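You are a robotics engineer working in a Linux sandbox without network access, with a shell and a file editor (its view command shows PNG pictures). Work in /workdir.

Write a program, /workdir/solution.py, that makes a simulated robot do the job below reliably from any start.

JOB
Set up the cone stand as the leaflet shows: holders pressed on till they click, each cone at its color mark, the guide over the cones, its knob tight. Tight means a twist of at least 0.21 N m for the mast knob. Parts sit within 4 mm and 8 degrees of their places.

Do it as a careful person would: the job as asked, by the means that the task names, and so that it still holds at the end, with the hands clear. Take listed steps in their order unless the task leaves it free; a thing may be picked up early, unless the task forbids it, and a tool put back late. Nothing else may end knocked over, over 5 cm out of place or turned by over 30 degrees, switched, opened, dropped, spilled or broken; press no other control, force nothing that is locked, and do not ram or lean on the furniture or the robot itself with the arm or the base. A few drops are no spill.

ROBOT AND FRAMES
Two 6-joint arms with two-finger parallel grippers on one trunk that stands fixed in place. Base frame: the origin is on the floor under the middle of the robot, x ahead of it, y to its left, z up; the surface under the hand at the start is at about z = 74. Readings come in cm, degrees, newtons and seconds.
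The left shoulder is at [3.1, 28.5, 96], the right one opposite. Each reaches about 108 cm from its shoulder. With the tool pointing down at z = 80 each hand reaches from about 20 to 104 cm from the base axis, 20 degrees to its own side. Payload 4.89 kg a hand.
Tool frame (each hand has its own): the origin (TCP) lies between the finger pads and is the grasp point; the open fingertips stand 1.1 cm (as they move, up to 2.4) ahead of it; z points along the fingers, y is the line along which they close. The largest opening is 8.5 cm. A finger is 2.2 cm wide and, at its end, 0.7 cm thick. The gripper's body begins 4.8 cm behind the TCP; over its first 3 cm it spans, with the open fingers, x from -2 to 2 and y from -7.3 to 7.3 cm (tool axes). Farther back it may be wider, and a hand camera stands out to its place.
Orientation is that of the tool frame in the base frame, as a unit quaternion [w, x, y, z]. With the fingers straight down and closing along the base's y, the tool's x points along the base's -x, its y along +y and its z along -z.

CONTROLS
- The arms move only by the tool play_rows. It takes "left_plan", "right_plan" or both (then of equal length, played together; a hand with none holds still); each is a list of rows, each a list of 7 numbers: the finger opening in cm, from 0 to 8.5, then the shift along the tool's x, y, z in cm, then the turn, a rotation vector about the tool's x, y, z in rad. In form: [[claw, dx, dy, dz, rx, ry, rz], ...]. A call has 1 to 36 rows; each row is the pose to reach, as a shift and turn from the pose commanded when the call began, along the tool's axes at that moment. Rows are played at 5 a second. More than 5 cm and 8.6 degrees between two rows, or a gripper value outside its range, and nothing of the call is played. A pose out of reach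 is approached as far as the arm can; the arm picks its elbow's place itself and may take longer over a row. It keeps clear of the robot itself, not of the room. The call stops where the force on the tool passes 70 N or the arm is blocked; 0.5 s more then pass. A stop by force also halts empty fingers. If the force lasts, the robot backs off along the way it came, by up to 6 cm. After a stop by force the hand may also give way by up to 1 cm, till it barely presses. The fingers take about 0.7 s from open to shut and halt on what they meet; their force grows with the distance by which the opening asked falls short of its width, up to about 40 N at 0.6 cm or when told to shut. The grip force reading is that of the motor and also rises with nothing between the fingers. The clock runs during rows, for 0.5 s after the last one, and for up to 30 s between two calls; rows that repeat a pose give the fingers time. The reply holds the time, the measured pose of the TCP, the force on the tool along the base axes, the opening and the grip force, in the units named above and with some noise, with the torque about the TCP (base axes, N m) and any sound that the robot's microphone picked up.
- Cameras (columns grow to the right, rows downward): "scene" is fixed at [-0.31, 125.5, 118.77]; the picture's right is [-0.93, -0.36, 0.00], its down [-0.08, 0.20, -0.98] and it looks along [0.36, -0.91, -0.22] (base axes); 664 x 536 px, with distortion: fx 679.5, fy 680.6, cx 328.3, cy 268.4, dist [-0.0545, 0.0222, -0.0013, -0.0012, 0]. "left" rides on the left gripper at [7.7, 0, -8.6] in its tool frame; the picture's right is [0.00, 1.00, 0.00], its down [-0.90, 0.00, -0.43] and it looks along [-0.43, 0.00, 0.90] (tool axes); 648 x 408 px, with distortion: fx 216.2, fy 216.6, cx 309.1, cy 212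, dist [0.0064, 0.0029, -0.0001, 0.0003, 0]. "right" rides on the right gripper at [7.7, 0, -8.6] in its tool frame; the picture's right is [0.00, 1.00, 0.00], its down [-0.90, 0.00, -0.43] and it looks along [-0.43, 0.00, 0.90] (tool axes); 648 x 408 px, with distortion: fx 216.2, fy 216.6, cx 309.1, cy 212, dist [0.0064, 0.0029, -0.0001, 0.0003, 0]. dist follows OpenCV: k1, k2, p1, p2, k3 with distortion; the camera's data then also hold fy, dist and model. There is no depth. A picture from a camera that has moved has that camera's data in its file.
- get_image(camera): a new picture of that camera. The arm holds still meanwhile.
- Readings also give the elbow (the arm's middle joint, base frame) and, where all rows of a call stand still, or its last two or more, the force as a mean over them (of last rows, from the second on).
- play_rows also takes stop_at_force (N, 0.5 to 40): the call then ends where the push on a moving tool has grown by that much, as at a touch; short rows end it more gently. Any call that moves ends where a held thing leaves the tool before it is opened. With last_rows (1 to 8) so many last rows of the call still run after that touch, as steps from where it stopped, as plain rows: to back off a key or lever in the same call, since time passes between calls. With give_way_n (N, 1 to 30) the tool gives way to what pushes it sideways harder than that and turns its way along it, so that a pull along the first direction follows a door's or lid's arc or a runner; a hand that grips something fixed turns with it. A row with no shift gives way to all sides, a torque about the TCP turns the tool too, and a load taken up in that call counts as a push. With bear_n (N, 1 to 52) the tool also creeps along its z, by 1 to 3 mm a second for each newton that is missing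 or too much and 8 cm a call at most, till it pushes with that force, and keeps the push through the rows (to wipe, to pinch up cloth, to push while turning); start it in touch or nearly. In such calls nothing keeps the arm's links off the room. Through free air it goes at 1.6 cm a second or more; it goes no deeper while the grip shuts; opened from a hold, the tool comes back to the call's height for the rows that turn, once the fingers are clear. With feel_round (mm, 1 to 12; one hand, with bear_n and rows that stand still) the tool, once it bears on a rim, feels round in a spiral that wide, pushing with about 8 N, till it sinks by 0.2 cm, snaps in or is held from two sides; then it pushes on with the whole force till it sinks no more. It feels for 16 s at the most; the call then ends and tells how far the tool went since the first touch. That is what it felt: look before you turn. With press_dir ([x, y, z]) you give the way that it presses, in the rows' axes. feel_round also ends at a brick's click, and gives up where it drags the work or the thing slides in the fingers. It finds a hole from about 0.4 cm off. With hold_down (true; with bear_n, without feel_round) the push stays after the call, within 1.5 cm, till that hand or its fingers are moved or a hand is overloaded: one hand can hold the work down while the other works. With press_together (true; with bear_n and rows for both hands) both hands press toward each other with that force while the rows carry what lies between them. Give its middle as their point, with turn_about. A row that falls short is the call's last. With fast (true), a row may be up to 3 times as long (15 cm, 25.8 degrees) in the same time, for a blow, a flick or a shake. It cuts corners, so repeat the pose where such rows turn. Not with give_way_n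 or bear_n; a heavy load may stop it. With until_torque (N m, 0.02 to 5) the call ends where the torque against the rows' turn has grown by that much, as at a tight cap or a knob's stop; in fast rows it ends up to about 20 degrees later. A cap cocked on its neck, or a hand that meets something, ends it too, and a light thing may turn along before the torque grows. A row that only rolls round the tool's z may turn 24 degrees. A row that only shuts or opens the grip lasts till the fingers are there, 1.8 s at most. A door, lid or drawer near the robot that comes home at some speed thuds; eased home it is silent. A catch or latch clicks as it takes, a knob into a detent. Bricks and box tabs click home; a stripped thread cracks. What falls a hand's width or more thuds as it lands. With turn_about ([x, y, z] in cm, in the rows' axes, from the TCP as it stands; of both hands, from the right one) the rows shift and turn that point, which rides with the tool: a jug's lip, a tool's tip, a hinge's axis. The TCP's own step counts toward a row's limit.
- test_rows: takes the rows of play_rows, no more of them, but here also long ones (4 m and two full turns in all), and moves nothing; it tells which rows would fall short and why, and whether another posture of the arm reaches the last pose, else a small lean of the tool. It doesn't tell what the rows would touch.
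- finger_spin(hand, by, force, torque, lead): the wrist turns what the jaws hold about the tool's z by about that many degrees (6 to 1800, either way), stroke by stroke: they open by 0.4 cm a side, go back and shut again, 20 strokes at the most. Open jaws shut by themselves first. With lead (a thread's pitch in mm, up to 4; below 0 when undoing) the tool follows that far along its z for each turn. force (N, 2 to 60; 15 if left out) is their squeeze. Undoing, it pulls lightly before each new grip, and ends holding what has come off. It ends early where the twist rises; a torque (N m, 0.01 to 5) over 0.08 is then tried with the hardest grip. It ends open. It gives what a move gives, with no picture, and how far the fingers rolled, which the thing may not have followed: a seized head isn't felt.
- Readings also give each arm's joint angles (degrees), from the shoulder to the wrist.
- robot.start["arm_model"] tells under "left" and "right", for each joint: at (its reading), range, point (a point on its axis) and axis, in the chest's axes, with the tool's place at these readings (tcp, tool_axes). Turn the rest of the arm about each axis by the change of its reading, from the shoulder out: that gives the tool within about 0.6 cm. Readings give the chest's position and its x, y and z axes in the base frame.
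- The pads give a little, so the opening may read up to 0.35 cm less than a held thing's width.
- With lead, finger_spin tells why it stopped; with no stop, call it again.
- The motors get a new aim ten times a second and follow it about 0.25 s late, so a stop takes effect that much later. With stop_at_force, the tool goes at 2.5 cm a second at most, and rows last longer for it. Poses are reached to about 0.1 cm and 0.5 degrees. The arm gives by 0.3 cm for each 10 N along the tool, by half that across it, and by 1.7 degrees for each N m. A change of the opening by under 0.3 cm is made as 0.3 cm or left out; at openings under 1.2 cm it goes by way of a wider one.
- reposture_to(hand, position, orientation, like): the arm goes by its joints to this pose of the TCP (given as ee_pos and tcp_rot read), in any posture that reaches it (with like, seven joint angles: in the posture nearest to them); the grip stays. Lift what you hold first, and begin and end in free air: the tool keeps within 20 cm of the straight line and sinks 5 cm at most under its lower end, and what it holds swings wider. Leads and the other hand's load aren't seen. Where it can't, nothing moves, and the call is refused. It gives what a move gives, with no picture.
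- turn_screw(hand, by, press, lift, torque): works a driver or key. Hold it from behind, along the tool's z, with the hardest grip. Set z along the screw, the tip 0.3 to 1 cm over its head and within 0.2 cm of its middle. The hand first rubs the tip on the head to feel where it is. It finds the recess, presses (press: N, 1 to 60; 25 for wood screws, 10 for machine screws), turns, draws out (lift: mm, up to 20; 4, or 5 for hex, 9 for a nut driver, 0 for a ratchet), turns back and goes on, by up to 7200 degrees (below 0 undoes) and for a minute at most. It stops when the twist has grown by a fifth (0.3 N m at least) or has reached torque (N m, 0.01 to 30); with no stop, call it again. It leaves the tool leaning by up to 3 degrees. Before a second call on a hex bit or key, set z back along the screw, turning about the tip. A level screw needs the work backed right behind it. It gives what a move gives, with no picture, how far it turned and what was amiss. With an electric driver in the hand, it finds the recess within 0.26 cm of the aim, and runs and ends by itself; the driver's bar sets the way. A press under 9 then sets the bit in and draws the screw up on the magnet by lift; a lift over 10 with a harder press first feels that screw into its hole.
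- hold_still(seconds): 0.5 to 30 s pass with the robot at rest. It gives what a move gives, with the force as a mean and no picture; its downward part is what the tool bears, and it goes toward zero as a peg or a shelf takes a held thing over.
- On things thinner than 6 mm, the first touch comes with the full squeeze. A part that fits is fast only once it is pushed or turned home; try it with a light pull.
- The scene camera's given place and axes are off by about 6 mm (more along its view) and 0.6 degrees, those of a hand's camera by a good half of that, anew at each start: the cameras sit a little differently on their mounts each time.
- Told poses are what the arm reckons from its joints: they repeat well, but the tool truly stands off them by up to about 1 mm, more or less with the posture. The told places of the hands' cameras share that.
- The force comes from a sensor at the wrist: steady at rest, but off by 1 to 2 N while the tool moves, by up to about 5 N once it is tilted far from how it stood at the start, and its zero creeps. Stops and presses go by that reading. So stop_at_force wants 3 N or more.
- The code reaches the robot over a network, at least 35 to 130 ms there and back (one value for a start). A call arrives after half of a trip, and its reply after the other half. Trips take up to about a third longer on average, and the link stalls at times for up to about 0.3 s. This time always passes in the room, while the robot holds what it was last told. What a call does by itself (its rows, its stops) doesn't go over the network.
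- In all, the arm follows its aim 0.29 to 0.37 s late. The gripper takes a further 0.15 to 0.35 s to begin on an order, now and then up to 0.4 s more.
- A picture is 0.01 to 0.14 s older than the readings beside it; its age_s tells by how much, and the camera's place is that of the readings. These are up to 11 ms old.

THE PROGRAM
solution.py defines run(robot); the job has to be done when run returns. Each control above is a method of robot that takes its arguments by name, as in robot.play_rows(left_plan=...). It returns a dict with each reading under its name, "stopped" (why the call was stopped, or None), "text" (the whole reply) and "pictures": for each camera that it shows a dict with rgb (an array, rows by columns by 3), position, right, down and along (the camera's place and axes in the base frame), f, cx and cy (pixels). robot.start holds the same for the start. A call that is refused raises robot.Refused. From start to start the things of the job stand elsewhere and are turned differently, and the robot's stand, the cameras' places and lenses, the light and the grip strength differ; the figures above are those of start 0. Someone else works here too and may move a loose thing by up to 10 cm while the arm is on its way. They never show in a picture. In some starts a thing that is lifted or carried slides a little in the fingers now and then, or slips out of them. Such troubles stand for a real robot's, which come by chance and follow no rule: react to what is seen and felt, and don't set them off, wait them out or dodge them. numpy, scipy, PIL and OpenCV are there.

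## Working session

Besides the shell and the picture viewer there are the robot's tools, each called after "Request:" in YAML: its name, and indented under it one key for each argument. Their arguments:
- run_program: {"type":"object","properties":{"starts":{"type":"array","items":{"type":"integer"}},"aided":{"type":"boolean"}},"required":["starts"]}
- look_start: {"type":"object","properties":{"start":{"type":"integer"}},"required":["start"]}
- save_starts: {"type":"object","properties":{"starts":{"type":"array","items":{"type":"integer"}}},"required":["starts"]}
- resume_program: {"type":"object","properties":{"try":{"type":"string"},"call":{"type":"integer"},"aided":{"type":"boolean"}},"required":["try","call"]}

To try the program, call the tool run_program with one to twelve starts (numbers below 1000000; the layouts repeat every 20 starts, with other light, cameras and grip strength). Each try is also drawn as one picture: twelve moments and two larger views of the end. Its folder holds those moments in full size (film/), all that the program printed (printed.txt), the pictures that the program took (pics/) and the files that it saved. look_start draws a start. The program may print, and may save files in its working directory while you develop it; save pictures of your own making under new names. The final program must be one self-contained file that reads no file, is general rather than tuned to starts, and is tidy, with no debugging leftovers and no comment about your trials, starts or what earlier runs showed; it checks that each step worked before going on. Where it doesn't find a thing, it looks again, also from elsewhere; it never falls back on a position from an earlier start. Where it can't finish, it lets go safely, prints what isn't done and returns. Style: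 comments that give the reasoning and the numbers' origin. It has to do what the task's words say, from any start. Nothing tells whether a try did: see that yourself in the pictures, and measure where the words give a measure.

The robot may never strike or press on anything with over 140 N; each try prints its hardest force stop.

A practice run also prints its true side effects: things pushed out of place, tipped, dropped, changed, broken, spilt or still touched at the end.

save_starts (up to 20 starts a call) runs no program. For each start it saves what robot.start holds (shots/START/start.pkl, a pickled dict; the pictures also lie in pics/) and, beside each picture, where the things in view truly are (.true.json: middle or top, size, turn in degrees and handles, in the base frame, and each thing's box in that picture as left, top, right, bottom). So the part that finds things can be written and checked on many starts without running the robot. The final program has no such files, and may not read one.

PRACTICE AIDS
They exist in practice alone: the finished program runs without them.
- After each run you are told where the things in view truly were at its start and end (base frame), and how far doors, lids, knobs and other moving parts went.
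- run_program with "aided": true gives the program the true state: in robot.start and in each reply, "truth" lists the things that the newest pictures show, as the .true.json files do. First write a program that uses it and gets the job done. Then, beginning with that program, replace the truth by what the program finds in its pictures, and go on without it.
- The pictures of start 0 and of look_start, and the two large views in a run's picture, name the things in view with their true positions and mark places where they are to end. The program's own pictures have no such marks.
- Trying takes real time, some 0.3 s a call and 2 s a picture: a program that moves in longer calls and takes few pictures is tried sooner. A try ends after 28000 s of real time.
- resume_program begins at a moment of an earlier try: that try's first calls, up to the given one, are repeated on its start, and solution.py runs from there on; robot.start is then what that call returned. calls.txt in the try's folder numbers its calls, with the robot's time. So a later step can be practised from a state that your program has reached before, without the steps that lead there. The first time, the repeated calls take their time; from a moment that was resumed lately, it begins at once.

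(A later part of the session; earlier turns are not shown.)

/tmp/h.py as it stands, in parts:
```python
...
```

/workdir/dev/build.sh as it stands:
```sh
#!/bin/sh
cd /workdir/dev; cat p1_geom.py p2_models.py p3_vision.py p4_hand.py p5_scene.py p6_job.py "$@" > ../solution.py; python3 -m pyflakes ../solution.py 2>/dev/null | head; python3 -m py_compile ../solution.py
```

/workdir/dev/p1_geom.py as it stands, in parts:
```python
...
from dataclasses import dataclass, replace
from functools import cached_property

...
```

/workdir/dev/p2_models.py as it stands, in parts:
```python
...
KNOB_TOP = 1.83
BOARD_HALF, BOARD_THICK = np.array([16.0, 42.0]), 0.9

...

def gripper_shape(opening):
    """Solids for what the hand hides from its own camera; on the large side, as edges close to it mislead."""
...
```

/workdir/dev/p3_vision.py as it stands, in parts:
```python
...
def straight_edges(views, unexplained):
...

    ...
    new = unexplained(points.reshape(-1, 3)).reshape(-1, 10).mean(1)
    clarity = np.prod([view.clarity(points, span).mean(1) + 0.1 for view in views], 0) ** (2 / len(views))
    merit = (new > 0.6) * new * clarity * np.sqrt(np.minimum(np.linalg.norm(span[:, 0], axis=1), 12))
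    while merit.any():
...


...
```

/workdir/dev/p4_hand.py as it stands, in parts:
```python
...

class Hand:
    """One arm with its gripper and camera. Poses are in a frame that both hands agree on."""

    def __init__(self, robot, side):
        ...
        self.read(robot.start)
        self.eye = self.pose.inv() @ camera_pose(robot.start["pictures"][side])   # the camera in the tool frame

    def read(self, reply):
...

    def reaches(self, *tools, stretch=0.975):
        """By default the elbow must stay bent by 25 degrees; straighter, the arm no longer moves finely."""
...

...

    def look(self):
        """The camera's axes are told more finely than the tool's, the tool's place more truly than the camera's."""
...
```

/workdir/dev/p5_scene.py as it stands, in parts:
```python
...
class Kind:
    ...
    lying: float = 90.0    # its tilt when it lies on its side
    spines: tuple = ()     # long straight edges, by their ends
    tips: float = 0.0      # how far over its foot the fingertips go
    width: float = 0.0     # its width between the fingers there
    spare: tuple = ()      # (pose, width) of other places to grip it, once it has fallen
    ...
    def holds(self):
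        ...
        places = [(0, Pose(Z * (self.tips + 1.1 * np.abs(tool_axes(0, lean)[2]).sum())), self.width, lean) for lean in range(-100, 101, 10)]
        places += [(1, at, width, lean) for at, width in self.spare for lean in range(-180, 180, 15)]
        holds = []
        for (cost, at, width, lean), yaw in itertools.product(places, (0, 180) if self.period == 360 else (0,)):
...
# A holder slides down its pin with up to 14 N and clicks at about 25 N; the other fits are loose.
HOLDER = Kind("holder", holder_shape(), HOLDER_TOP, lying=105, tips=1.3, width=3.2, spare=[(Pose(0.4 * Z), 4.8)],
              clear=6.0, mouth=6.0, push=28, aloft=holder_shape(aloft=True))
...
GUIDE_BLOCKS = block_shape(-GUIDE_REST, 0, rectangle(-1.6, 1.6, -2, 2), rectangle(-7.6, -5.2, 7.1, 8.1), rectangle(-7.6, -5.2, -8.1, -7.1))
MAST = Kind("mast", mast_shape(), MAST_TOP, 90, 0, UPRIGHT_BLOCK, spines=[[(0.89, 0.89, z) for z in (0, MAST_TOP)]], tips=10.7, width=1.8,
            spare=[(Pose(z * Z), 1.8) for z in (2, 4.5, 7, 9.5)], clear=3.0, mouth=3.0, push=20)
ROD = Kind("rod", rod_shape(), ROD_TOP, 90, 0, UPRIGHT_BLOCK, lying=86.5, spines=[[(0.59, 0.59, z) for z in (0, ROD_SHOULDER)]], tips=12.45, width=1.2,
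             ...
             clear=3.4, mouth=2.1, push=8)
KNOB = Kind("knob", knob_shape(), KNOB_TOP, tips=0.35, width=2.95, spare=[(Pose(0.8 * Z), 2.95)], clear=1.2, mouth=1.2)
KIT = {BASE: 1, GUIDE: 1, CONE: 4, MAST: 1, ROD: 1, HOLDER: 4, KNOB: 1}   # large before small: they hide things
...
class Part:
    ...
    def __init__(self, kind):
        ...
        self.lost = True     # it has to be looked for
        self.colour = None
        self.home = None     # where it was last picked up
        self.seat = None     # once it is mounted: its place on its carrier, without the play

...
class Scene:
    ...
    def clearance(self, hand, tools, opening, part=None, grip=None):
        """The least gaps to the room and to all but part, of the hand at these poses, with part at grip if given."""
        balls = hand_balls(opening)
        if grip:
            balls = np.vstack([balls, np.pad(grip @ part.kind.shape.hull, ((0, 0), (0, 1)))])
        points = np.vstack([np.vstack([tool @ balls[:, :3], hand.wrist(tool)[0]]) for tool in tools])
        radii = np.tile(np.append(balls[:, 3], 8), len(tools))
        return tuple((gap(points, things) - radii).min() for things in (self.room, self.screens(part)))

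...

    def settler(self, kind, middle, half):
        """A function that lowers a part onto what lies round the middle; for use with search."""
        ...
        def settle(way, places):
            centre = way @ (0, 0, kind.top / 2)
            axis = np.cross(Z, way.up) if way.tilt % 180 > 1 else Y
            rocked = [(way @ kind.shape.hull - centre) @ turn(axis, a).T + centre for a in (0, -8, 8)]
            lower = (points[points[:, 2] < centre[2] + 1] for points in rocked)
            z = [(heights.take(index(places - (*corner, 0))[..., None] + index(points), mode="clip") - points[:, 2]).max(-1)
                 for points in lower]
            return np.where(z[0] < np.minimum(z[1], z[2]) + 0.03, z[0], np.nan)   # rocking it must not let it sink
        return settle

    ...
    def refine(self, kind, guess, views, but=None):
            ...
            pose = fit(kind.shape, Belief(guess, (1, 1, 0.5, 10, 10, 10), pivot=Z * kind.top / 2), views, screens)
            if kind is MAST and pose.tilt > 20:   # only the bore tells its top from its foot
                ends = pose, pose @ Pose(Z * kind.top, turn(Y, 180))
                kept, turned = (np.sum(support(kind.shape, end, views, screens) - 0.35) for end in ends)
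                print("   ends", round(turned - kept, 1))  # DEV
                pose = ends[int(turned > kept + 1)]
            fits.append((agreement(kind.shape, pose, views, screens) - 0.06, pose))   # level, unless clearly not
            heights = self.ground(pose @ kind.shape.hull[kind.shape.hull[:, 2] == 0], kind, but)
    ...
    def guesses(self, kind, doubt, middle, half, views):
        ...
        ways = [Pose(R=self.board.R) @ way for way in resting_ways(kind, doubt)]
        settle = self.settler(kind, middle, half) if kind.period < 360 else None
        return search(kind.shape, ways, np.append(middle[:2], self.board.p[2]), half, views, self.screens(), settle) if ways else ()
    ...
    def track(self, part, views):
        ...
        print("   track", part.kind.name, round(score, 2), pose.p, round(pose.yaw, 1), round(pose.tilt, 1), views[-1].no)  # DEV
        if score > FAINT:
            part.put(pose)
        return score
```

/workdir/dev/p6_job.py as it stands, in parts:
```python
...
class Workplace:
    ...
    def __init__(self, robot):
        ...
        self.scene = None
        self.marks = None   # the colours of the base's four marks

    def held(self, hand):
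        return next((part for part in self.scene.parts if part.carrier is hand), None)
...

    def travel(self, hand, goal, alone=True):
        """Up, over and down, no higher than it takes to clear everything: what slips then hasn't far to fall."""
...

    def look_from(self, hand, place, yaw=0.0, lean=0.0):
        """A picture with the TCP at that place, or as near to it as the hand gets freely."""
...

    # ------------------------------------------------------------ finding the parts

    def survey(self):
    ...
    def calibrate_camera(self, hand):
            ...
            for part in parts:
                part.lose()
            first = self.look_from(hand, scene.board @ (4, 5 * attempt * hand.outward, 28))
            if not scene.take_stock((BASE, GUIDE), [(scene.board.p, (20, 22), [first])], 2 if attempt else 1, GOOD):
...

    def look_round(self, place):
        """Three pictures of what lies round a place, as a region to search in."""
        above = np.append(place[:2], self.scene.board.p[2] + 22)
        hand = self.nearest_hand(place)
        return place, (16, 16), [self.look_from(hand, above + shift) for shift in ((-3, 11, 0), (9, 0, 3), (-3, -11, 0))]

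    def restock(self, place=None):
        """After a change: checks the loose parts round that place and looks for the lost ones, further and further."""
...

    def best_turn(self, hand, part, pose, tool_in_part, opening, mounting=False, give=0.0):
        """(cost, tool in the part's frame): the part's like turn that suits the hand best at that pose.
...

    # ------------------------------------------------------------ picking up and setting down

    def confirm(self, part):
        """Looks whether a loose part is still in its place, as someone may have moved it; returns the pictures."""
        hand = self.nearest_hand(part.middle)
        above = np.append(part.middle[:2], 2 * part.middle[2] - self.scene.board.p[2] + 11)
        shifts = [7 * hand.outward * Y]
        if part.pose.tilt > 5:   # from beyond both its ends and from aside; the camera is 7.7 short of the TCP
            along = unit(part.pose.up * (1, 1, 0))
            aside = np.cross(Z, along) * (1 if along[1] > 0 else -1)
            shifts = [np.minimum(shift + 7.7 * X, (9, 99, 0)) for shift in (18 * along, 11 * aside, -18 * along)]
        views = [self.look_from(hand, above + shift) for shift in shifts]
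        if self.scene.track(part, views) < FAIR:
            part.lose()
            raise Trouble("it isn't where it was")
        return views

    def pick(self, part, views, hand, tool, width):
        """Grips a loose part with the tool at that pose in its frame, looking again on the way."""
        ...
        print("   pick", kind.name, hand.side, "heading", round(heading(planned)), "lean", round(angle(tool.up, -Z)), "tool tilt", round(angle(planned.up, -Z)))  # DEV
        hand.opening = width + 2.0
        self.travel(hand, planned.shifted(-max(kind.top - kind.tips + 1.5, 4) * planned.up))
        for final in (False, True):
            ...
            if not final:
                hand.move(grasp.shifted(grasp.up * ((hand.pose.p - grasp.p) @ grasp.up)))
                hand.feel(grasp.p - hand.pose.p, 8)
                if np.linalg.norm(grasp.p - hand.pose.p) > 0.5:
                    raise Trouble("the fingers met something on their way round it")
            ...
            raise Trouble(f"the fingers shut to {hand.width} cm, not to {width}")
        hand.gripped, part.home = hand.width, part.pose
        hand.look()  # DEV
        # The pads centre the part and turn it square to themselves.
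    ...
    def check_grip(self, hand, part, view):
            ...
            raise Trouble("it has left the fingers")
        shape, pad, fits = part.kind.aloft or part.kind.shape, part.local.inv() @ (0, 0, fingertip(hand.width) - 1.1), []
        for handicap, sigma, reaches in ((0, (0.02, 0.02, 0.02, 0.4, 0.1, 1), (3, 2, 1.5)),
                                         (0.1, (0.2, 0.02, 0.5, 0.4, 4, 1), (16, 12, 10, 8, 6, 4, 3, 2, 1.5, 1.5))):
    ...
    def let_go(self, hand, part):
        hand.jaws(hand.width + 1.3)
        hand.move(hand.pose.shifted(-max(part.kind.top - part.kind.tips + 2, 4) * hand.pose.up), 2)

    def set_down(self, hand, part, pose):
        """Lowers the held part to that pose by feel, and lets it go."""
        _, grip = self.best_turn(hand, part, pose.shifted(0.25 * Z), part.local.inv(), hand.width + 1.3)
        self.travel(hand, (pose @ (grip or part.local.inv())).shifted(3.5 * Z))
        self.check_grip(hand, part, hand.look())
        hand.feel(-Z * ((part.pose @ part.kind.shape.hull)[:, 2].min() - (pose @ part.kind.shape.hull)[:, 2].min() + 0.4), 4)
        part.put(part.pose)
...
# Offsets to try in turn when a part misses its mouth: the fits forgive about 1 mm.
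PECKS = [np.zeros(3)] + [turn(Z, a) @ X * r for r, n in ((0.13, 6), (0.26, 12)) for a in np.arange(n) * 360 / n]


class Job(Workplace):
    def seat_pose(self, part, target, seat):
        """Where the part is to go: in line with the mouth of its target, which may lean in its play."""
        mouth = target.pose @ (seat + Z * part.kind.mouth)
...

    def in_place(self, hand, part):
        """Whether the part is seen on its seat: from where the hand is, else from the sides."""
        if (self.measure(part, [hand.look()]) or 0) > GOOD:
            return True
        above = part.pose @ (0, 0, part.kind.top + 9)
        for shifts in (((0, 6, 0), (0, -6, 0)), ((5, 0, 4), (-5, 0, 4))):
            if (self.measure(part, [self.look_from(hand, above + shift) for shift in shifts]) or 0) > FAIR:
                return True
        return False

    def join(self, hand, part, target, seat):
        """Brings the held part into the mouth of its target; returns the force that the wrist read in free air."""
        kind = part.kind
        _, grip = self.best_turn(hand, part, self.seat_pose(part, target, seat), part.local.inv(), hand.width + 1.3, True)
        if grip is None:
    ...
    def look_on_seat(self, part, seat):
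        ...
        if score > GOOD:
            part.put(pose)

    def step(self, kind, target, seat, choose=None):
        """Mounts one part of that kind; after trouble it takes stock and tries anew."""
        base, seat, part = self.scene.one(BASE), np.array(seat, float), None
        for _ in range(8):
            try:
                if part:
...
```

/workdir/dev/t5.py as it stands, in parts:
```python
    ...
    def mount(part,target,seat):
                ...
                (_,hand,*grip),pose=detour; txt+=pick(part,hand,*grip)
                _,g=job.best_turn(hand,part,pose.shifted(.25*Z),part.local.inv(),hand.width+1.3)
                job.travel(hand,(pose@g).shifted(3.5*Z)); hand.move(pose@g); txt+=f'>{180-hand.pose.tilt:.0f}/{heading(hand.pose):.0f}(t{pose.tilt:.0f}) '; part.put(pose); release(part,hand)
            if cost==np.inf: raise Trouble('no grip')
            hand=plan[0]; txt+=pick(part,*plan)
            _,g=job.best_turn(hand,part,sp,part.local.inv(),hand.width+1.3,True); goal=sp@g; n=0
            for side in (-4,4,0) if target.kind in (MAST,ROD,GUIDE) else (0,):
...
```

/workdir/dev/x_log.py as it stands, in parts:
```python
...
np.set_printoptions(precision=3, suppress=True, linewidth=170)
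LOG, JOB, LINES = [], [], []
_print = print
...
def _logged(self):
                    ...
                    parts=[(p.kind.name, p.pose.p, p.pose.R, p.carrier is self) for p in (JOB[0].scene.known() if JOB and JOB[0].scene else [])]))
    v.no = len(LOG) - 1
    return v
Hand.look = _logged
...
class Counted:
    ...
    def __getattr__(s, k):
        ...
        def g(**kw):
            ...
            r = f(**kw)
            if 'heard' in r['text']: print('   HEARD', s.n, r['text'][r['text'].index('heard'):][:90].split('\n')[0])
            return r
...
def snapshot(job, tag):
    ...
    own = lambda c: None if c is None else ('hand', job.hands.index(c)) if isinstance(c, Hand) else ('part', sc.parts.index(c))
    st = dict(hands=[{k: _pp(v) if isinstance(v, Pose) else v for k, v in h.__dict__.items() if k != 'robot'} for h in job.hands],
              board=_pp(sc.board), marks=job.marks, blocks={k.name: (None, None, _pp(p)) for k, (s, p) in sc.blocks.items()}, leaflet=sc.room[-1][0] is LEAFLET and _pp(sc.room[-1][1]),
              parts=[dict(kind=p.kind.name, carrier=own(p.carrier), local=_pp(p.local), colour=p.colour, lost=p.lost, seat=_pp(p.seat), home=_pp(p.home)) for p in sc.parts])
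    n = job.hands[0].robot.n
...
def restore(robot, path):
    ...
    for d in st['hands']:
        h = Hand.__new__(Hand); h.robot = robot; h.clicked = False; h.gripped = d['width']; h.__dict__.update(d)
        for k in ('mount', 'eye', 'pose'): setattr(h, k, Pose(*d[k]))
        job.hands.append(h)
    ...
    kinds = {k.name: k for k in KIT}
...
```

View /tmp/a.png

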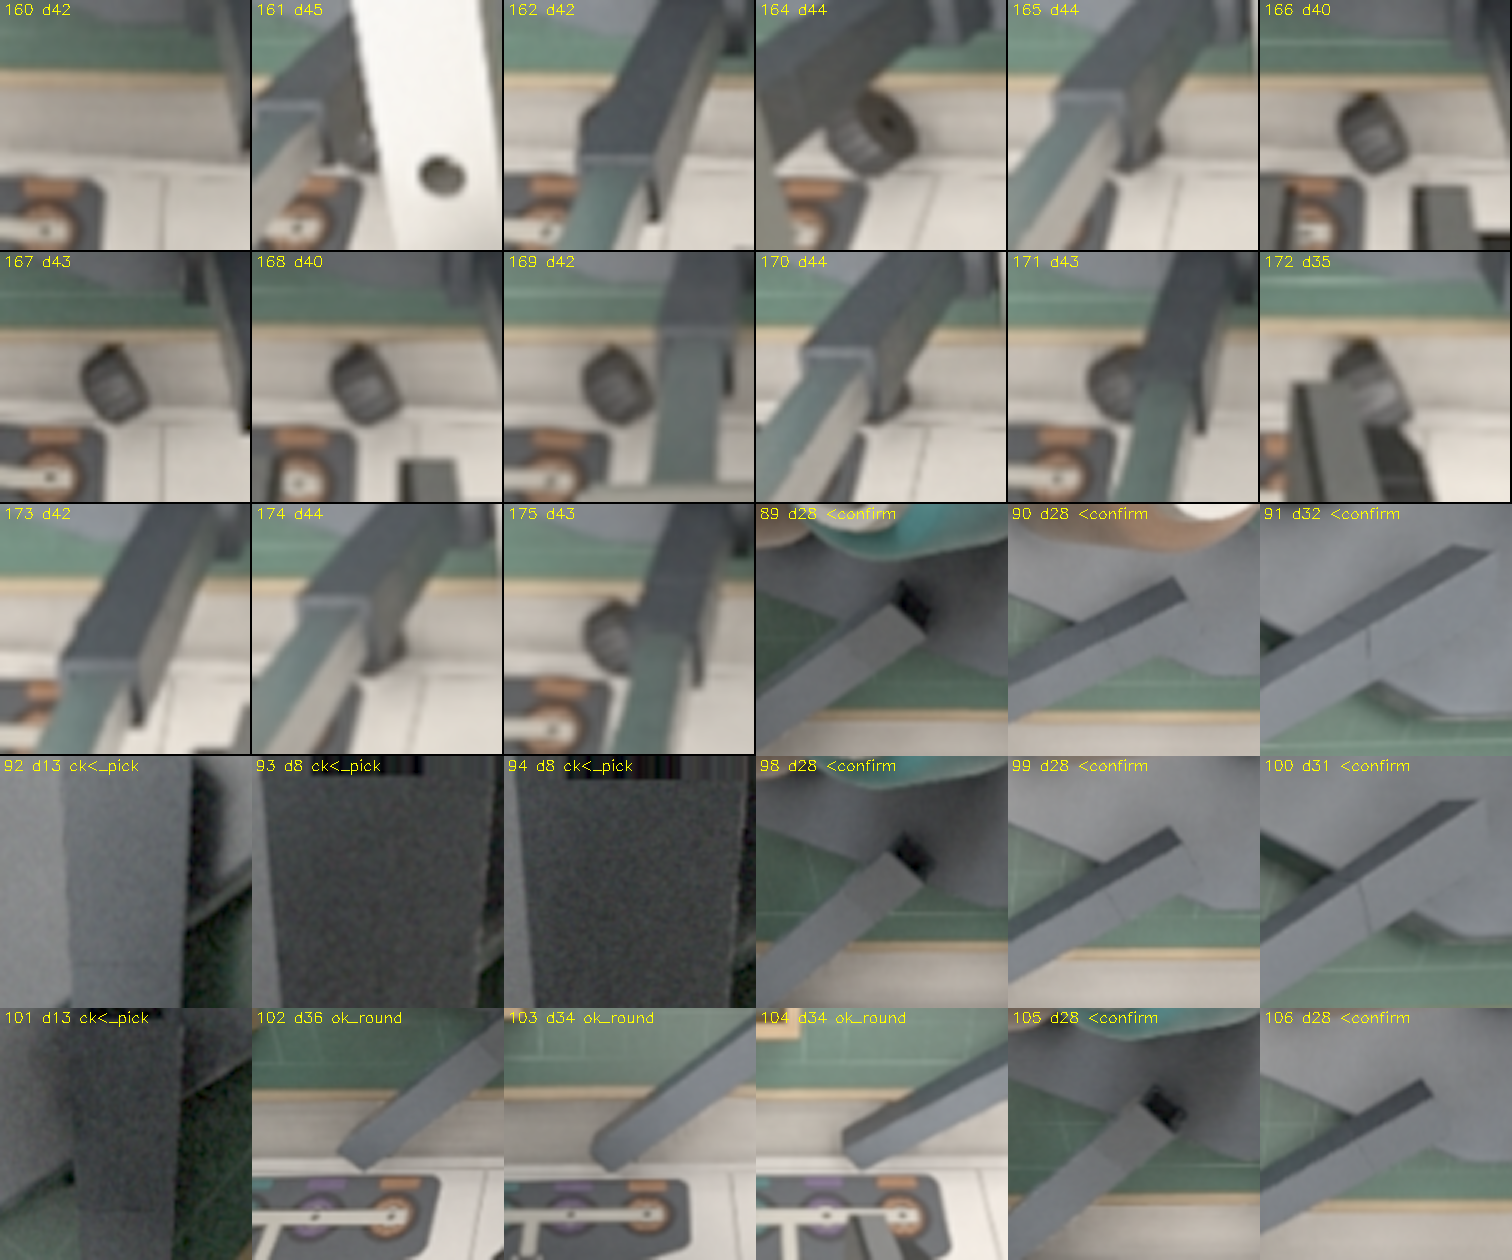

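```bash
cd /workdir/dev; cat > /tmp/v.py <<'EOF'
exec(open('/tmp/h.py').read())
def contrast(v,kind,pose,z,rin,rout,scr):
    ring=np.array([turn(Z,a)@X for a in range(0,360,90 if kind is MAST else 45)])
    pts=pose@(np.vstack([ring*rin,ring*rout])+Z*z)
    n=pose.up*(1 if z>0.5 else -1); d=v.camera.p-pts.mean(0); c=n@unit(d)
    if c<0.25 or not v.shows(pts+0.1*n,scr).all(): return None
    l=np.log(v.sample(v.project(pts)[None])[0].mean(1)+5).reshape(2,-1)
    return round(float(np.median(l[1]-l[0])),2), round(float(np.min(l[1]-l[0])),2), round(float(c),2), round(float(np.linalg.norm(d)))
ims=[]
for run in ('026_start17','026_start19','026_start0','025_start2'):
    V=load(run); print(run)
    for v,nx in zip(V,V[1:]):
        if 'pick' not in v.tag and 'confirm' not in v.tag and 'in_place' not in v.tag: continue
        for n,p,h in nx.parts:
            if n in('mast','knob') and not h and np.linalg.norm(p.p-v.tool.p)<32 and flat(p@(0,0,KINDS[n].top/2)-v.tool.p)<(20 if p.tilt>5 else 8):
                k=KINDS[n]; scr=[(KINDS[m].shape,q) for m,q,_ in nx.parts if q is not p]
                r=[contrast(v,k,p,z,*((0.25,0.75) if k is MAST else (0.08,0.6)),scr) for z in (k.top,0)]
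                if any(r):
                    print(' ',v.no,v.tag[-10:],n,round(p.tilt),'top',r[0],'foot',r[1])
                    if n=='knob' and len(ims)<12: ims.append(cut(v,p@(0,0,k.top),40,3,0.55))
sheet(ims,6)
EOF
python3 /tmp/v.py
```

```text
026_start17
  82 om<confirm mast 0 top (1.9, 1.41, 0.89, 22) foot None
  83 pick<_pick mast 0 top (1.27, 0.71, 0.86, 15) foot None
  84 pick<_pick mast 0 top (0.61, 0.48, 0.73, 11) foot None
  89 om<confirm mast 78 top (0.54, 0.37, 0.58, 27) foot None
  98 om<confirm mast 78 top (0.65, 0.41, 0.59, 27) foot None
  105 om<confirm mast 78 top (0.67, 0.54, 0.59, 27) foot None
  114 om<confirm mast 90 top (0.43, 0.01, 0.28, 29) foot None
  129 om<confirm mast 1 top (1.58, 1.33, 0.75, 16) foot None
  175 om<confirm knob 0 top (0.0, -0.02, 0.93, 28) foot None
  176 pick<_pick knob 0 top (0.02, -0.09, 0.87, 16) foot None
  177 pick<_pick knob 0 top (-0.04, -0.11, 0.78, 12) foot None
026_start19
  21 pick<_pick knob 0 top (-0.0, -0.03, 0.87, 18) foot None
  22 pick<_pick knob 0 top (-0.01, -0.03, 0.77, 14) foot None
  23 pick<_pick knob 0 top (0.0, -0.03, 0.77, 14) foot None
  27 om<confirm knob 0 top (0.01, -0.05, 0.94, 28) foot None
  28 pick<_pick knob 0 top (-0.02, -0.08, 0.82, 19) foot None
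  82 om<confirm mast 0 top (2.07, 1.64, 0.89, 22) foot None
  83 pick<_pick mast 0 top (1.33, 0.4, 0.86, 15) foot None
  84 pick<_pick mast 0 top (0.71, 0.55, 0.73, 11) foot None
  89 om<confirm mast 145 top None foot (-0.02, -0.03, 0.95, 25)
  106 om<confirm mast 92 top (0.12, -0.06, 0.34, 30) foot None
  108 om<confirm mast 90 top (0.56, 0.27, 0.38, 29) foot None
  109 pick<_pick mast 90 top (1.05, 0.72, 0.6, 16) foot None
  110 pick<_pick mast 90 top (0.84, 0.42, 0.42, 13) foot None
  113 lace<mount mast 0 top (1.49, 1.37, 0.61, 17) foot None
  142 om<confirm knob 0 top (-0.01, -0.04, 0.93, 28) foot None
  143 pick<_pick knob 0 top (-0.01, -0.19, 0.79, 16) foot None
  144 pick<_pick knob 0 top (0.02, -0.08, 0.68, 12) foot None
  149 om<confirm knob 0 top (-0.01, -0.03, 0.93, 28) foot None
  150 pick<_pick knob 0 top (0.18, -0.17, 0.78, 16) foot None
  151 pick<_pick knob 0 top (0.16, -0.16, 0.68, 12) foot None
026_start0
  28 pick<_pick knob 0 top (-0.01, -0.07, 0.99, 15) foot None
  29 pick<_pick knob 0 top (-0.03, -0.09, 0.99, 10) foot None
  30 pick<_pick knob 0 top (-0.02, -0.05, 0.99, 10) foot None
  82 om<confirm mast 0 top (2.05, 1.55, 0.88, 22) foot None
  83 pick<_pick mast 0 top (1.2, 0.7, 0.84, 15) foot None
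  84 pick<_pick mast 0 top (0.65, 0.37, 0.69, 11) foot None
  89 om<confirm mast 86 top (0.45, -0.1, 0.36, 29) foot None
  96 om<confirm mast 92 top (0.14, -0.12, 0.35, 30) foot None
  99 pick<_pick mast 90 top (0.69, 0.12, 0.67, 16) foot None
  100 pick<_pick mast 90 top (1.26, 0.7, 0.77, 12) foot None
  103 lace<mount mast 0 top (2.02, 1.81, 0.66, 17) foot None
  115 om<confirm mast 0 top (1.31, -0.08, 0.89, 26) foot None
  123 om<confirm mast 0 top (1.35, 0.53, 0.89, 26) foot None
  131 om<confirm mast 0 top (1.37, 0.32, 0.89, 26) foot None
  139 om<confirm mast 0 top (1.52, 0.34, 0.89, 26) foot None
  147 om<confirm mast 0 top (1.48, 0.75, 0.89, 26) foot None
  155 om<confirm mast 0 top (1.21, 0.17, 0.89, 26) foot None
  163 om<confirm mast 0 top (1.23, 0.5, 0.89, 26) foot None
025_start2
  68 om<confirm mast 1 top (2.09, 1.69, 0.89, 23) foot None
  69 pick<fetch mast 0 top (1.41, 0.98, 0.86, 15) foot None
  70 pick<fetch mast 0 top (0.89, 0.5, 0.72, 11) foot None
  73 lace<mount mast 0 top (1.56, 1.32, 0.87, 15) foot None
  89 om<confirm knob 0 top (-0.01, -0.05, 0.93, 28) foot None
  90 pick<fetch knob 0 top (-0.06, -0.18, 0.88, 16) foot None
  91 pick<fetch knob 0 top (0.03, -0.06, 0.79, 12) foot None
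```

View /tmp/a.png

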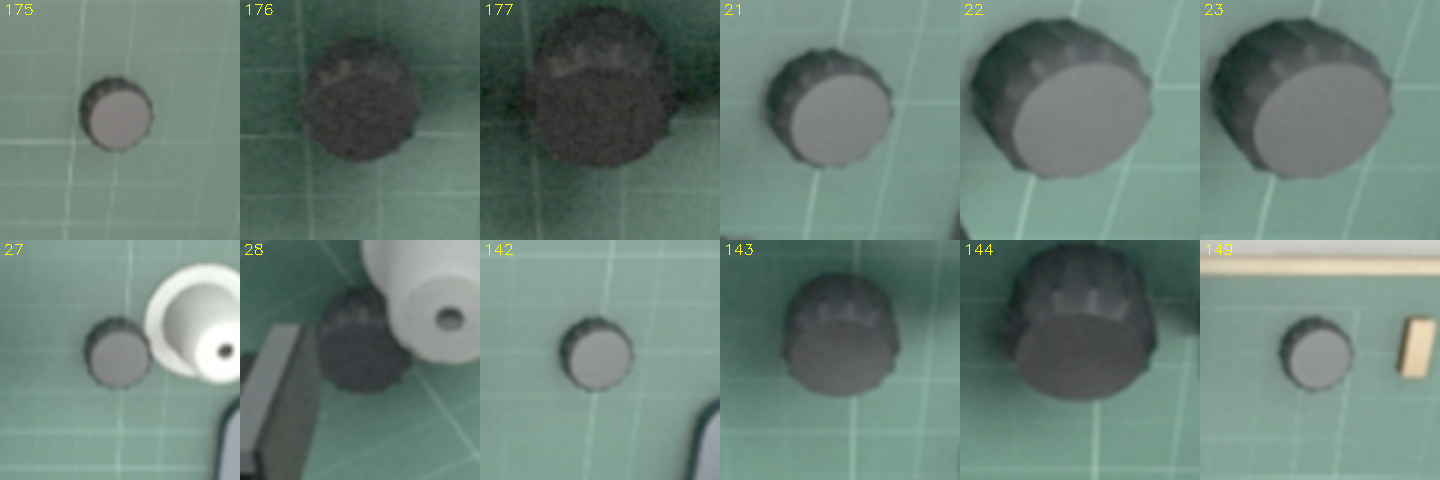

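```bash
cd /workdir/dev; cat > /tmp/e2.py <<'EOF'
import sys; sys.path.insert(0,'/workdir/dev')
from sub import *
# ---- ends
sub('p5_scene.py','''    spines: tuple = ()     # long straight edges, by their ends
''','''    spines: tuple = ()     # long straight edges, by their ends
    bore: tuple = ()       # where only a hole tells top from foot: its height, and a radius within and one outside it
''',
'''spines=[[(0.89, 0.89, z) for z in (0, MAST_TOP)]], tips=10.7, width=1.8,
''','''spines=[[(0.89, 0.89, z) for z in (0, MAST_TOP)]], bore=(MAST_TOP, 0.25, 0.75), tips=10.7, width=1.8,
''',
'''KNOB = Kind("knob", knob_shape(), KNOB_TOP, tips=0.35, width=2.95, spare=[(Pose(0.8 * Z), 2.95)], clear=1.2, mouth=1.2)''',
'''KNOB = Kind("knob", knob_shape(), KNOB_TOP, bore=(0, 0.08, 0.65), tips=0.35, width=2.95,
            spare=[(Pose(0.8 * Z), 2.95), (Pose(0.9 * Z, turn(X, 90)), KNOB_TOP)], clear=1.2, mouth=1.2)''',
'''spare=[(Pose(0.4 * Z), 4.8)],''','''spare=[(Pose(0.4 * Z), 4.8), (Pose(2.25 * Z, turn(X, 90)), HOLDER_TOP)],''',
'''        places += [(1, at, width, lean) for at, width in self.spare for lean in range(-180, 180, 15)]
''','''        places += [(1, at, width, lean) for at, width in self.spare for lean in range(-180, 180, 15 if at.tilt < 45 else 360)]
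''',
'''        self.colour = None
        self.home''','''        self.colour = None
        self.trust = 0.0     # the evidence so far that its top is where its pose says
        self.home''',
'''            if kind is MAST and pose.tilt > 20:   # only the bore tells its top from its foot
                ends = pose, pose @ Pose(Z * kind.top, turn(Y, 180))
                kept, turned = (np.sum(support(kind.shape, end, views, screens) - 0.35) for end in ends)
                print("   ends", round(turned - kept, 1))  # DEV
                pose = ends[int(turned > kept + 1)]
''','',
'''        part.put(pose)
        if part.kind is CONE:''','''        part.put(pose)
        part.trust = 0.15 if pose.tilt < 5 else 0.01   # most parts stand as they were laid out
        if part.kind is CONE:''',
'''        if score > FAINT:
            part.put(pose)
        return score''','''        if score > FAINT:
            part.put(pose)
            self.check_ends(part, views)
        return score

    def check_ends(self, part, views):
        """Turns the part's pose end for end if its hole shows at the other end; tells whether it was right."""
        if not part.kind.bore:
            return True
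        height, *radii = part.kind.bore
        rings = np.array([turn(Z, a) @ X * radius for radius in radii for a in range(0, 360, 90)])
        for view, z in itertools.product(views, (0, part.kind.top)):
            points, normal = part.pose @ (rings + z * Z), part.pose.up * (1 if z else -1)
            ray = view.camera.p - points.mean(0)
            if unit(ray) @ normal > 0.35 and view.shows(points + 0.1 * normal, self.screens(part)).all():
                within, outside = np.log(view.sample(view.project(points)[None])[0].mean(1) + 5).reshape(2, -1)
                # The logarithm of the brightness is 0.4 to 2 lower in a hole, and within 0.1 on a plain end.
                hole = np.clip(np.median(outside - within) - 0.25, -0.25, 0.25)
                part.trust += (hole if z == height else -hole) * (20 * ray @ normal / (ray @ ray)) ** 2
                print("   ends", z == height, round(np.median(outside - within), 2), round(part.trust, 2), view.no)  # DEV
        right = part.trust >= 0
        if not right:
            part.put(part.pose @ Pose(Z * part.kind.top, turn(Y, 180)))
            part.trust, part.seat = -part.trust, None
        return right

    def miss(self, part):
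        """Notes that a loose part isn't where it seemed to be."""
        self.mirages.append((part.kind, part.pose.p))
        part.lose()
''',
'''    def settler(self, kind, middle, half):''','''    def settler(self, kind, middle, half, propped):''',
'''            centre = way @ (0, 0, kind.top / 2)
            axis = np.cross(Z, way.up) if way.tilt % 180 > 1 else Y
            rocked = [(way @ kind.shape.hull - centre) @ turn(axis, a).T + centre for a in (0, -8, 8)]
''','''            centre, axis = way @ (0, 0, kind.top / 2), np.cross(Z, way.up)
            rocked = [(way @ kind.shape.hull - centre) @ turn(axis, a).T + centre for a in ((0, -8, 8) if propped else (0,))]
''',
'''            return np.where(z[0] < np.minimum(z[1], z[2]) + 0.03, z[0], np.nan)   # rocking it must not let it sink
''','''            return np.where(z[0] <= np.min(z, 0), z[0], np.nan)   # it is propped only where rocking won't lower it
''',
'''self.settler(kind, middle, half) if''','''self.settler(kind, middle, half, doubt == 2) if''',
'''        balls = hand_balls(opening)
        if grip:
            balls = np.vstack([balls, np.pad(grip @ part.kind.shape.hull, ((0, 0), (0, 1)))])
        points = np.vstack([np.vstack([tool @ balls[:, :3], hand.wrist(tool)[0]]) for tool in tools])
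        radii = np.tile(np.append(balls[:, 3], 8), len(tools))
''','''        balls = hand_balls(opening)
        if grip:
            balls = np.vstack([balls, np.pad(grip @ part.kind.shape.hull, ((0, 0), (0, 1)))])
        points = np.vstack([np.vstack([tool @ balls[:, :3], hand.forearm(tool)]) for tool in tools])
        radii = np.tile(np.append(balls[:, 3], FOREARM_RADII), len(tools))
''')
sub('p4_hand.py','''class Hand:
''','''FOREARM_RADII = (6, 7.5, 6, 6, 6)   # of the balls about Hand.forearm


class Hand:
''','''    def reaches(self''','''    def forearm(self, tool):
        """Points from the wrist up the forearm (39.2 long), with the elbow raised on the upper arm (42.5)."""
        joint = self.wrist(tool)[0]
        span = joint - self.shoulder
        length = min(np.linalg.norm(span), 81.6)
        bend = np.degrees(np.arccos((length ** 2 + 39.2 ** 2 - 42.5 ** 2) / (2 * length * 39.2)))
        return [(tool.p - 24.2 * tool.up + joint) / 2, *(joint - np.outer((0, 9, 17, 25), turn(np.cross(Z, span), bend) @ unit(span)))]

    def reaches(self''',
'''        self.eye = self.pose.inv() @ camera_pose(robot.start["pictures"][side])   # the camera in the tool frame
''','''        self.picture = robot.start["pictures"][side]              # the latest
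        self.eye = self.pose.inv() @ camera_pose(self.picture)    # the camera in the tool frame
''')
span('p4_hand.py','    def look(self):',None,'''    def view_from(self, tool):
        return View(self.picture, tool @ self.eye, self.mount, (gripper_shape(self.width), tool))

    def look(self):
        """The camera's axes are told more finely than the tool's, the tool's place more truly than the camera's."""
        self.picture = self.robot.get_image(camera=self.side)["pictures"][self.side]
        self.pose = Pose(self.pose.p, camera_pose(self.picture).R @ self.eye.R.T)
        return self.view_from(self.pose)

''')
sub('p2_models.py','''def gripper_shape(opening):''','''@lru_cache(8)
def gripper_shape(opening):''')
sub('p1_geom.py','import cached_property','import cached_property, lru_cache')
sub('p3_vision.py','''    clarity = np.prod([view.clarity(points, span).mean(1) + 0.1 for view in views], 0) ** (2 / len(views))
''','''    clarity = np.sort([view.clarity(points, span).mean(1) + 0.1 for view in views], 0)[-3:].prod(0) ** (2 / 3)
''')
# ---- workplace
span('p6_job.py','    def travel(self','    def look_from(self','''    def way_out(self, hand, tool, opening, part=None, grip=None):
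        """The pose from which the hand can rise freely: the tool's own, unless the guide or a cone is over it."""
        def gap_along(tools):
            return min(self.scene.clearance(hand, tools, opening, part, grip))

        aside = [3 * Z + turn(Z, a) @ X * distance for distance in (5, 10) for a in range(0, 360, 45)]
        enough = min(gap_along([tool]), 0.5) - 0.1
        for out in (tool.shifted(shift) for shift in (0 * Z, -5 * tool.up, -10 * tool.up, -16 * tool.up, *aside)):
            above = out.shifted(Z * max(self.scene.board.p[2] + STAND_TOP + 3 - out.p[2], 0))
            if hand.reaches(out, stretch=0.995) and gap_along(line(tool, out, 1.5) + line(out, above, 2)) > enough:
                return out
        return None

    def travel(self, hand, goal, alone=True):
        """Up, over and down, no higher than it takes to clear everything: what slips then hasn't far to fall."""
        for other in self.hands:
            if alone and other is not hand:
                self.park(other)
        part = self.held(hand)
        load = (hand.width, part, part.local) if part else (max(hand.width, hand.opening),)

        def over(pose, z):   # far out, the arm can't lift as high as near its shoulder
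            raised = (pose.shifted(Z * rise) for rise in np.arange(z - pose.p[2], 0, -1.0))
            return next((tool for tool in raised if hand.reaches(tool, stretch=0.99)), pose)

        first = self.way_out(hand, hand.pose, *load) or hand.pose.shifted(-10 * hand.pose.up)
        last = self.way_out(hand, goal, *load)
        if not last:
            raise Trouble(f"no free way down for the {hand.side} hand")
        lowest = min(first.p[2], last.p[2])
        if flat(goal.p - hand.pose.p) > 3 and (not part or self.scene.one(BASE).lost):
            # An empty hand crosses above all, in case something has been moved into its way.
            lowest = self.scene.ceiling() + (part.kind.top if part else 0)
        for z, pull in itertools.product(lowest + np.arange(0, 40.0), (0, 8, 16)):
            a, b = over(first, z), over(last, z)
            via = between(a, b, 0.5)
            stops = [a, via.shifted((-pull, 0, max(z - via.p[2], 0))), b] if pull else [a, b]
            tools = [a] + [tool for start, end in zip(stops, stops[1:]) for tool in line(start, end, 1.5)]
            if hand.reaches(*tools[1:], stretch=0.995) and min(self.scene.clearance(hand, tools, *load)) > 0.9:
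                for stop in (first, *stops, last, goal):
                    if np.linalg.norm(stop.p - hand.pose.p) > 0.3 or stop is b:
                        hand.move(stop, 2.0 if part else 3.5)   # gently with a load
                return
        raise Trouble(f"no free way for the {hand.side} hand")

''')
sub('p6_job.py','''    # ------------------------------------------------------------ finding the parts
''','''    def look_at(self, points, count):
        """Pictures that together tell most about where the points are: unhidden, from near and from all sides."""
        scene, middle = self.scene, points.mean(0)
        hand, options = self.nearest_hand(middle), []
        shifts = [0 * X] + [turn(Z, a) @ X * distance for distance in (9, 18) for a in range(0, 360, 45)]
        for shift, rise, yaw in itertools.product(shifts, (-1, 9), (0, 80, -80)):
            tool = Pose((*(middle + shift)[:2], scene.ceiling() + rise), tool_axes(yaw))
            if hand.reaches(tool) and min(scene.clearance(hand, [tool], 8.5)) > 2 and self.way_out(hand, tool, 8.5) is not None:
                view = hand.view_from(tool)
                rays = points - view.camera.p
                weight = view.shows(points, scene.screens() + scene.room) / np.sum(rays ** 2, 1)
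                # A picture tells a point's place across its ray, the better the nearer it is.
                options.append((tool, weight[:, None, None] * (np.eye(3) - unit(rays)[:, None] * unit(rays)[..., None])))
        if len(options) < count:
            return [self.look_from(hand, middle + 9 * y * Y) for y in (1, 0, -1)]
        known, tools = 2e-5 * np.eye(3), []
        for _ in range(count):
            tool, told = options.pop(np.argmax([np.cbrt(np.linalg.det(known + told)).sum() for _, told in options]))
            known, tools = known + told, tools + [tool]
        views = []
        for tool in sorted(tools, key=lambda tool: (round(heading(tool)), tool.p[1])):
            self.travel(hand, tool)
            views.append(hand.look())
        return views

    # ------------------------------------------------------------ finding the parts
''')
span('p6_job.py','    def look_round(self','    def restock(','''    def look_round(self, place):
        """Pictures of what lies round a place, as a region to search in."""
        points = place + np.array([(x, y, 0) for x in range(-12, 13, 3) for y in range(-12, 13, 3)])
        points[:, 2] = np.minimum(self.scene.ground(points, KNOB), self.scene.board.p[2] + PLATE_TOP) + 1
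        return place, (16, 16), self.look_at(points, 4)

''')
span('p6_job.py','    def best_turn(self','    # ------------------------------------------------------------ picking up','''    def best_turn(self, hand, part, pose, tool_in_part, width, mounting=False, picking=False):
        """(cost, tool in the part's frame): the part's like turn that suits the hand best at that pose."""
        kind, scene, choice = part.kind, self.scene, (np.inf, None)
        rise, stretch = (kind.clear + 2, 0.975) if mounting else (4, 0.99)
        likes = [pose @ like @ tool_in_part for like in kind.turns]
        for cost, tool in sorted(((slant(tool) + abs(heading(tool)) / 200, tool) for tool in likes), key=lambda item: item[0]):
            if cost >= choice[0]:
                break
            if not hand.reaches(tool, stretch=stretch):
                continue
            if picking:   # it may stay a little higher than the grip asks, to keep its fingertips off the ground
                lift = np.clip(0.12 - scene.clearance(hand, [tool], width)[0], 0, 0.9)
                cost += lift + 1.5 * sum(flat(tool.p - old.p) < 1.5 and tool.R[:, 1] @ old.R[:, 1] > 0.9 for old in self.failed)
                tool = tool.shifted(Z * lift)
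            tools = [tool, tool.shifted(Z * rise / 2), tool.shifted(Z * rise), tool.shifted(-4 * tool.up)]
            if mounting and kind is KNOB:   # it has to be turned as well
                tools += [pose @ Pose(R=turn(Z, a)) @ pose.inv() @ tool for a in (-45, 45)]
            if hand.reaches(*tools, stretch=stretch):
                room, things = scene.clearance(hand, tools, width + 1.2, part)
                cost += max(1.2 - things, 0) + 3 * max(max(hand.wrist(tool)[1] for tool in tools) - 0.8, 0)
                free = cost < choice[0] and room > 0.05 and min(things, scene.clearance(hand, [tool], width, part)[1]) > 0.1
                if free and self.way_out(hand, tools[2], width + 1.2, part) and self.way_out(hand, tools[3], width + 1.2, part):
                    choice = cost, pose.inv() @ tool
        return choice

    def plan(self, part, start, goal, mounting=False):
        """(cost, hand, tool in the part's frame, width) of the best grip that is free at both poses of the part."""
        def least(hold):
            return hold[0] + sum(min(slant(pose @ like @ hold[1]) for like in part.kind.turns) for pose in (start, goal))

        choice = (np.inf, None, None, None)
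        for bound, (extra, tool, width) in sorted(((least(hold), hold) for hold in part.kind.holds), key=lambda item: item[0]):
            for hand in self.hands if bound < choice[0] else ():
                cost, grip = self.best_turn(hand, part, start, tool, width, picking=True)
                if cost < choice[0]:
                    cost += extra + 0.25 * (hand is not self.nearest_hand(start.p))
                    cost += self.best_turn(hand, part, goal, grip, width, mounting)[0]
                    choice = min(choice, (cost, hand, grip, width), key=lambda item: item[0])
        return choice

    def better_rest(self, part, seat, cost):
        """(plan, pose) to set a fallen part down on the way to its seat, or None.

        The mast and the rod are only laid elsewhere, if that is well under the cost of taking them there at once.
        The others are stood up; where no grip allows that, they are first laid where one does.
        """
        scene, kind = self.scene, part.kind
        others = scene.screens(part)
        spots = scene.board @ [(x, y, 0) for x in range(-6, 7, 3) for y in range(-33, 34, 3)]
        merit = np.minimum(gap(spots + 0.5 * Z, others), 12) - flat(spots - part.middle) / 10 - np.abs(spots[:, 0] - 58) / 10
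        chosen = []
        for spot in spots[np.argsort(-merit)]:   # roomy, near and in easy reach
            if len(chosen) < 3 and all(flat(spot - other) > 8 for other in chosen):
                chosen.append(spot)
        upright = [] if kind in (MAST, ROD) else [kind.resting(0, a) for a in ((0, 80, -80) if kind is GUIDE else (0,))]
        lying = [kind.resting(kind.lying, a) for a in range(0, 360, 45)]
        for ways, spot in itertools.product((upright, lying), chosen):
            options = []
            for pose in (way.shifted(spot) for way in ways):
                plan = self.plan(part, part.pose, pose.shifted(0.25 * Z)) if gap(pose @ kind.shape.hull, others).min() > 1 else [np.inf]
                if plan[0] < np.inf:
                    goals = [way.shifted(spot + 0.25 * Z) for way in upright] if ways is lying else []
                    then = min([self.plan(part, pose, goal)[0] + 3 for goal in goals] or [self.plan(part, pose, seat, True)[0]])
                    options += [(-plan[0] - 2 * then, plan, pose)] if then < cost - 1.5 else []
            if options:
                return best(options)[1:]
        return None

''')
span('p6_job.py','        hand = self.nearest_hand(part.middle)\n        above','    def pick(','''        if part.pose.tilt > 5:
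            views = self.look_at(part.middle + 1.1 * (part.pose @ part.kind.shape.hull - part.middle), 3)
        else:
            hand = self.nearest_hand(part.middle)
            views = [self.look_from(hand, part.pose @ (0, 0, part.kind.top + 11) + 7 * hand.outward * Y)]
        if self.scene.track(part, views) < FAIR:
            self.scene.miss(part)
            raise Trouble("it isn't where it was")
        return views

''')
sub('p6_job.py','''        self.marks = None   # the colours of the base's four marks
''','''        self.marks = None   # the colours of the base's four marks
        self.failed = []    # tool poses at which a grip didn't work out
''','''        hand.opening = width + 2.0
''','''        roomy = scene.clearance(hand, [planned, planned.shifted(-2 * planned.up)], width + 2, part)[1] > 0.3
        hand.opening = width + (2.0 if roomy else 1.2)
''','''                part.lose()
                raise Trouble("it was gone''','''                scene.miss(part)
                raise Trouble("it was gone''',
'''                hand.move(grasp.shifted(grasp.up * ((hand.pose.p - grasp.p) @ grasp.up)))
''','''                hand.move(grasp.shifted(grasp.up * ((hand.pose.p - grasp.p) @ grasp.up)))
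                self.failed.append(grasp)
''','''        hand.gripped, part.home = hand.width, part.pose
''','''        self.failed.pop()
        hand.gripped, part.home = hand.width, part.pose
''','''part.local.inv(), hand.width + 1.3)
''','''part.local.inv(), hand.width)
''','''part.local.inv(), hand.width + 1.3, True)''','''part.local.inv(), hand.width, True)''',
'''        hand.jaws(hand.width + 1.3)
        hand.move(hand.pose.shifted(-max''','''        hand.jaws(hand.width + 1.2)
        hand.move(hand.pose.shifted(-max''',
'''[:, 2].min() + 0.4), 4)''','''[:, 2].min() + 2), 4)''',
'''((0.13, 6), (0.26, 12))''','''((0.13, 6), (0.26, 12), (0.39, 18))''',
'''        if (self.measure(part, [hand.look()]) or 0) > GOOD:
            return True
        above = part.pose @ (0, 0, part.kind.top + 9)
        for shifts in (((0, 6, 0), (0, -6, 0)), ((5, 0, 4), (-5, 0, 4))):
            if (self.measure(part, [self.look_from(hand, above + shift) for shift in shifts]) or 0) > FAIR:
                return True
        return False
''','''        above = part.pose @ (0, 0, part.kind.top + 9)
        for shifts in ((), ((0, 6, 0), (0, -6, 0)), ((5, 0, 4), (-5, 0, 4))):
            views = [self.look_from(hand, above + shift) for shift in shifts] or [hand.look()]
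            if (self.measure(part, views) or 0) > (FAIR if shifts else GOOD):
                if part.kind is MAST and not self.scene.check_ends(part, views):
                    raise Trouble("it is upside down")
                return True
        return False
''','''        for _ in range(8):
            try:''','''        for _ in range(ATTEMPTS):
            try:''','''

class Job(''','''ATTEMPTS = 10   # for each part


class Job(''')
sub('p2_models.py','''BOARD_HALF,''' + ''' BOARD_THICK''','''STAND_TOP = 29.0                       # when it is complete
BOARD_HALF, BOARD_THICK''')
sub('x_log.py',"""if k != 'robot'}""","""if k not in ('robot', 'picture')}""",
"""h.__dict__.update(d)""","""h.__dict__.update(d); h.picture = pickle.load(open('/workdir/shots/0/start.pkl', 'rb'))['pictures'][h.side]""",
"""job.marks = st['marks'];""","""job.marks = st['marks']; job.failed = [];""",
"""p.lost = d.get('lost', False)""","""p.lost = d.get('lost', False); p.trust = d.get('trust', 0.15)""",
"""lost=p.lost,""","""lost=p.lost, trust=p.trust,""",
"""            if 'heard' in""","""            if 'truth' in r: TRUTH[:] = [r['truth']]
            if 'heard' in""",
"""LOG, JOB, LINES = [], [], []""","""LOG, JOB, LINES, TRUTH = [], [], [], [None]""",
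"""    v.no = len(LOG) - 1
""","""    v.no = len(LOG) - 1; LOG[-1]['truth'] = TRUTH[0]
""")
sub('t5.py',"hand.width+1.3)\n","hand.width)\n","hand.width+1.3,True)","hand.width,True)")
EOF
python3 /tmp/e2.py && ./build.sh && python3 t5.py 0 1 2 3 15 16 2>&1 | cut -c1-200
```

```text
0 [56.   6.6] m:R0/0>0/0 | r:R0/0>0/0 | g:L0/0>0/0 | k:R0/0>0/0 14s
1 [56.3  1.9] m:R0/0>0/0 | r:R0/0>0/0 | g:L0/0>0/0 | k:R0/0>0/0 14s
2 [66.4 12.9] m:L0/1>0/1 | r:L10/1>10/1 | g:L0/1>0/1 | k:L0/0>0/1 16s
3 [61.3 -2.5] m:R0/0>0/0 | r:R0/0>0/0 | g:R0/0>0/0 | k:R0/0>0/0 16s
15 [71.5  6. ] m:R10/0>10/0 | r:R20/0>20/0v2 | g:L10/0>10/0 | k:L10/15>10/0 21s
16 [71.5  6. ] m:R10/0>10/3 | r:R20/0>20/3 | g:L10/0>10/3 | k:L10/0>10/3 16s
```

```bash
cd /workdir/dev; cat > t10.py <<'EOF'
exec(open('dv.py').read())
class FakeRobot:
    def __init__(s,d): s.start=d
def job_of(run,snap):
    d=pickle.load(open(f'../shots/{int(run.split("start")[1])%20}/start.pkl','rb')); job=Job(FakeRobot(d)); job.scene=scene_of(f'{run}/snap_{snap}.pkl'); return job
def seat_of(job,part):
    sc=job.scene; k=part.kind
    t,s={MAST:(sc.one(BASE),(SOCKET_X,0,PLATE_TOP)),ROD:(sc.one(MAST),(0,0,11)),GUIDE:(sc.one(ROD),(0,0,COLLAR_TOP)),KNOB:(sc.one(GUIDE),(0,0,HUB_TOP))}[k]
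    return job.seat_pose(part,t,np.array(s,float))
def show(hand,tool): return f'{hand.side} tilt {180-tool.tilt:.0f} head {heading(tool):.0f} at {tool.p}'
if __name__=='__main__':
  for a in sys.argv[1:]:
    run,snap,name=a.split(':'); job=job_of(run,snap); sc=job.scene; part=sc.one(KINDS[name]); part.lost=False; t=time.time()
    print('==',a,part.pose.p,part.pose@(0,0,part.kind.top),'rel',sc.board.inv()@part.middle,'leaflet',sc.room[-1][0] is LEAFLET and sc.board.inv()@sc.room[-1][1].p)
    seat=seat_of(job,part); cost,hand,tool,w=job.plan(part,part.pose,seat,True); print('  direct',round(cost,2),hand and show(hand,part.pose@tool),w,round(time.time()-t))
    if cost>9 or part.pose.tilt>40:
        d=job.better_rest(part,seat,cost); print('  detour',d and (round(d[0][0],2),show(d[0][1],part.pose@d[0][2]),d[0][3],d[1].p,d[1].tilt),round(time.time()-t))
EOF
python3 t10.py 026_start16:538:rod 026_start0:483:rod 026_start15:806:knob 026_start17:804:knob; tail -30 ../runs/026_start16/dev.txt | grep track | head -3
```

```text
== 026_start16:538:rod [85.345  1.731 75.508] [ 95.109 -10.371  75.39 ] rel [ 18.493 -10.258   0.565] leaflet [25.513  1.603 -0.833]
  direct inf None None 0
  detour None 13
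== 026_start0:483:rod [67.301  1.8   76.583] [67.227  5.527 91.68 ] rel [10.966 -3.005  9.233] leaflet [21.035 -2.07  -0.849]
  direct 4.74 right tilt 31 head 91 at [67.277  2.806 84.492] 1.2 2
== 026_start15:806:knob [88.474  2.68  75.524] [89.494  1.161 75.538] rel [17.65  -4.146  0.628] leaflet [19.311 -2.204 -0.837]
  direct inf None None 0
  detour None 26
== 026_start17:804:knob [73.91   6.902 76.486] [73.91   6.902 78.316] rel [12.123 -3.409  2.515] leaflet [19.69  -9.918 -0.814]
  direct inf None None 10
  detour (np.float64(4.83), 'right tilt 50 head -75 at [74.157  5.991 79.178]', 2.95, array([ 55.854, -19.735,  74.893]), np.float64(0.0)) 17
   track rod 0.63 [85.402  1.699 75.484] 159.1 91.5 142
   track base 0.8 [75.416  3.296 74.87 ] 3.1 0.1 145
   track rod 0.62 [85.479  1.761 75.103] 154.4 88.6 145
```

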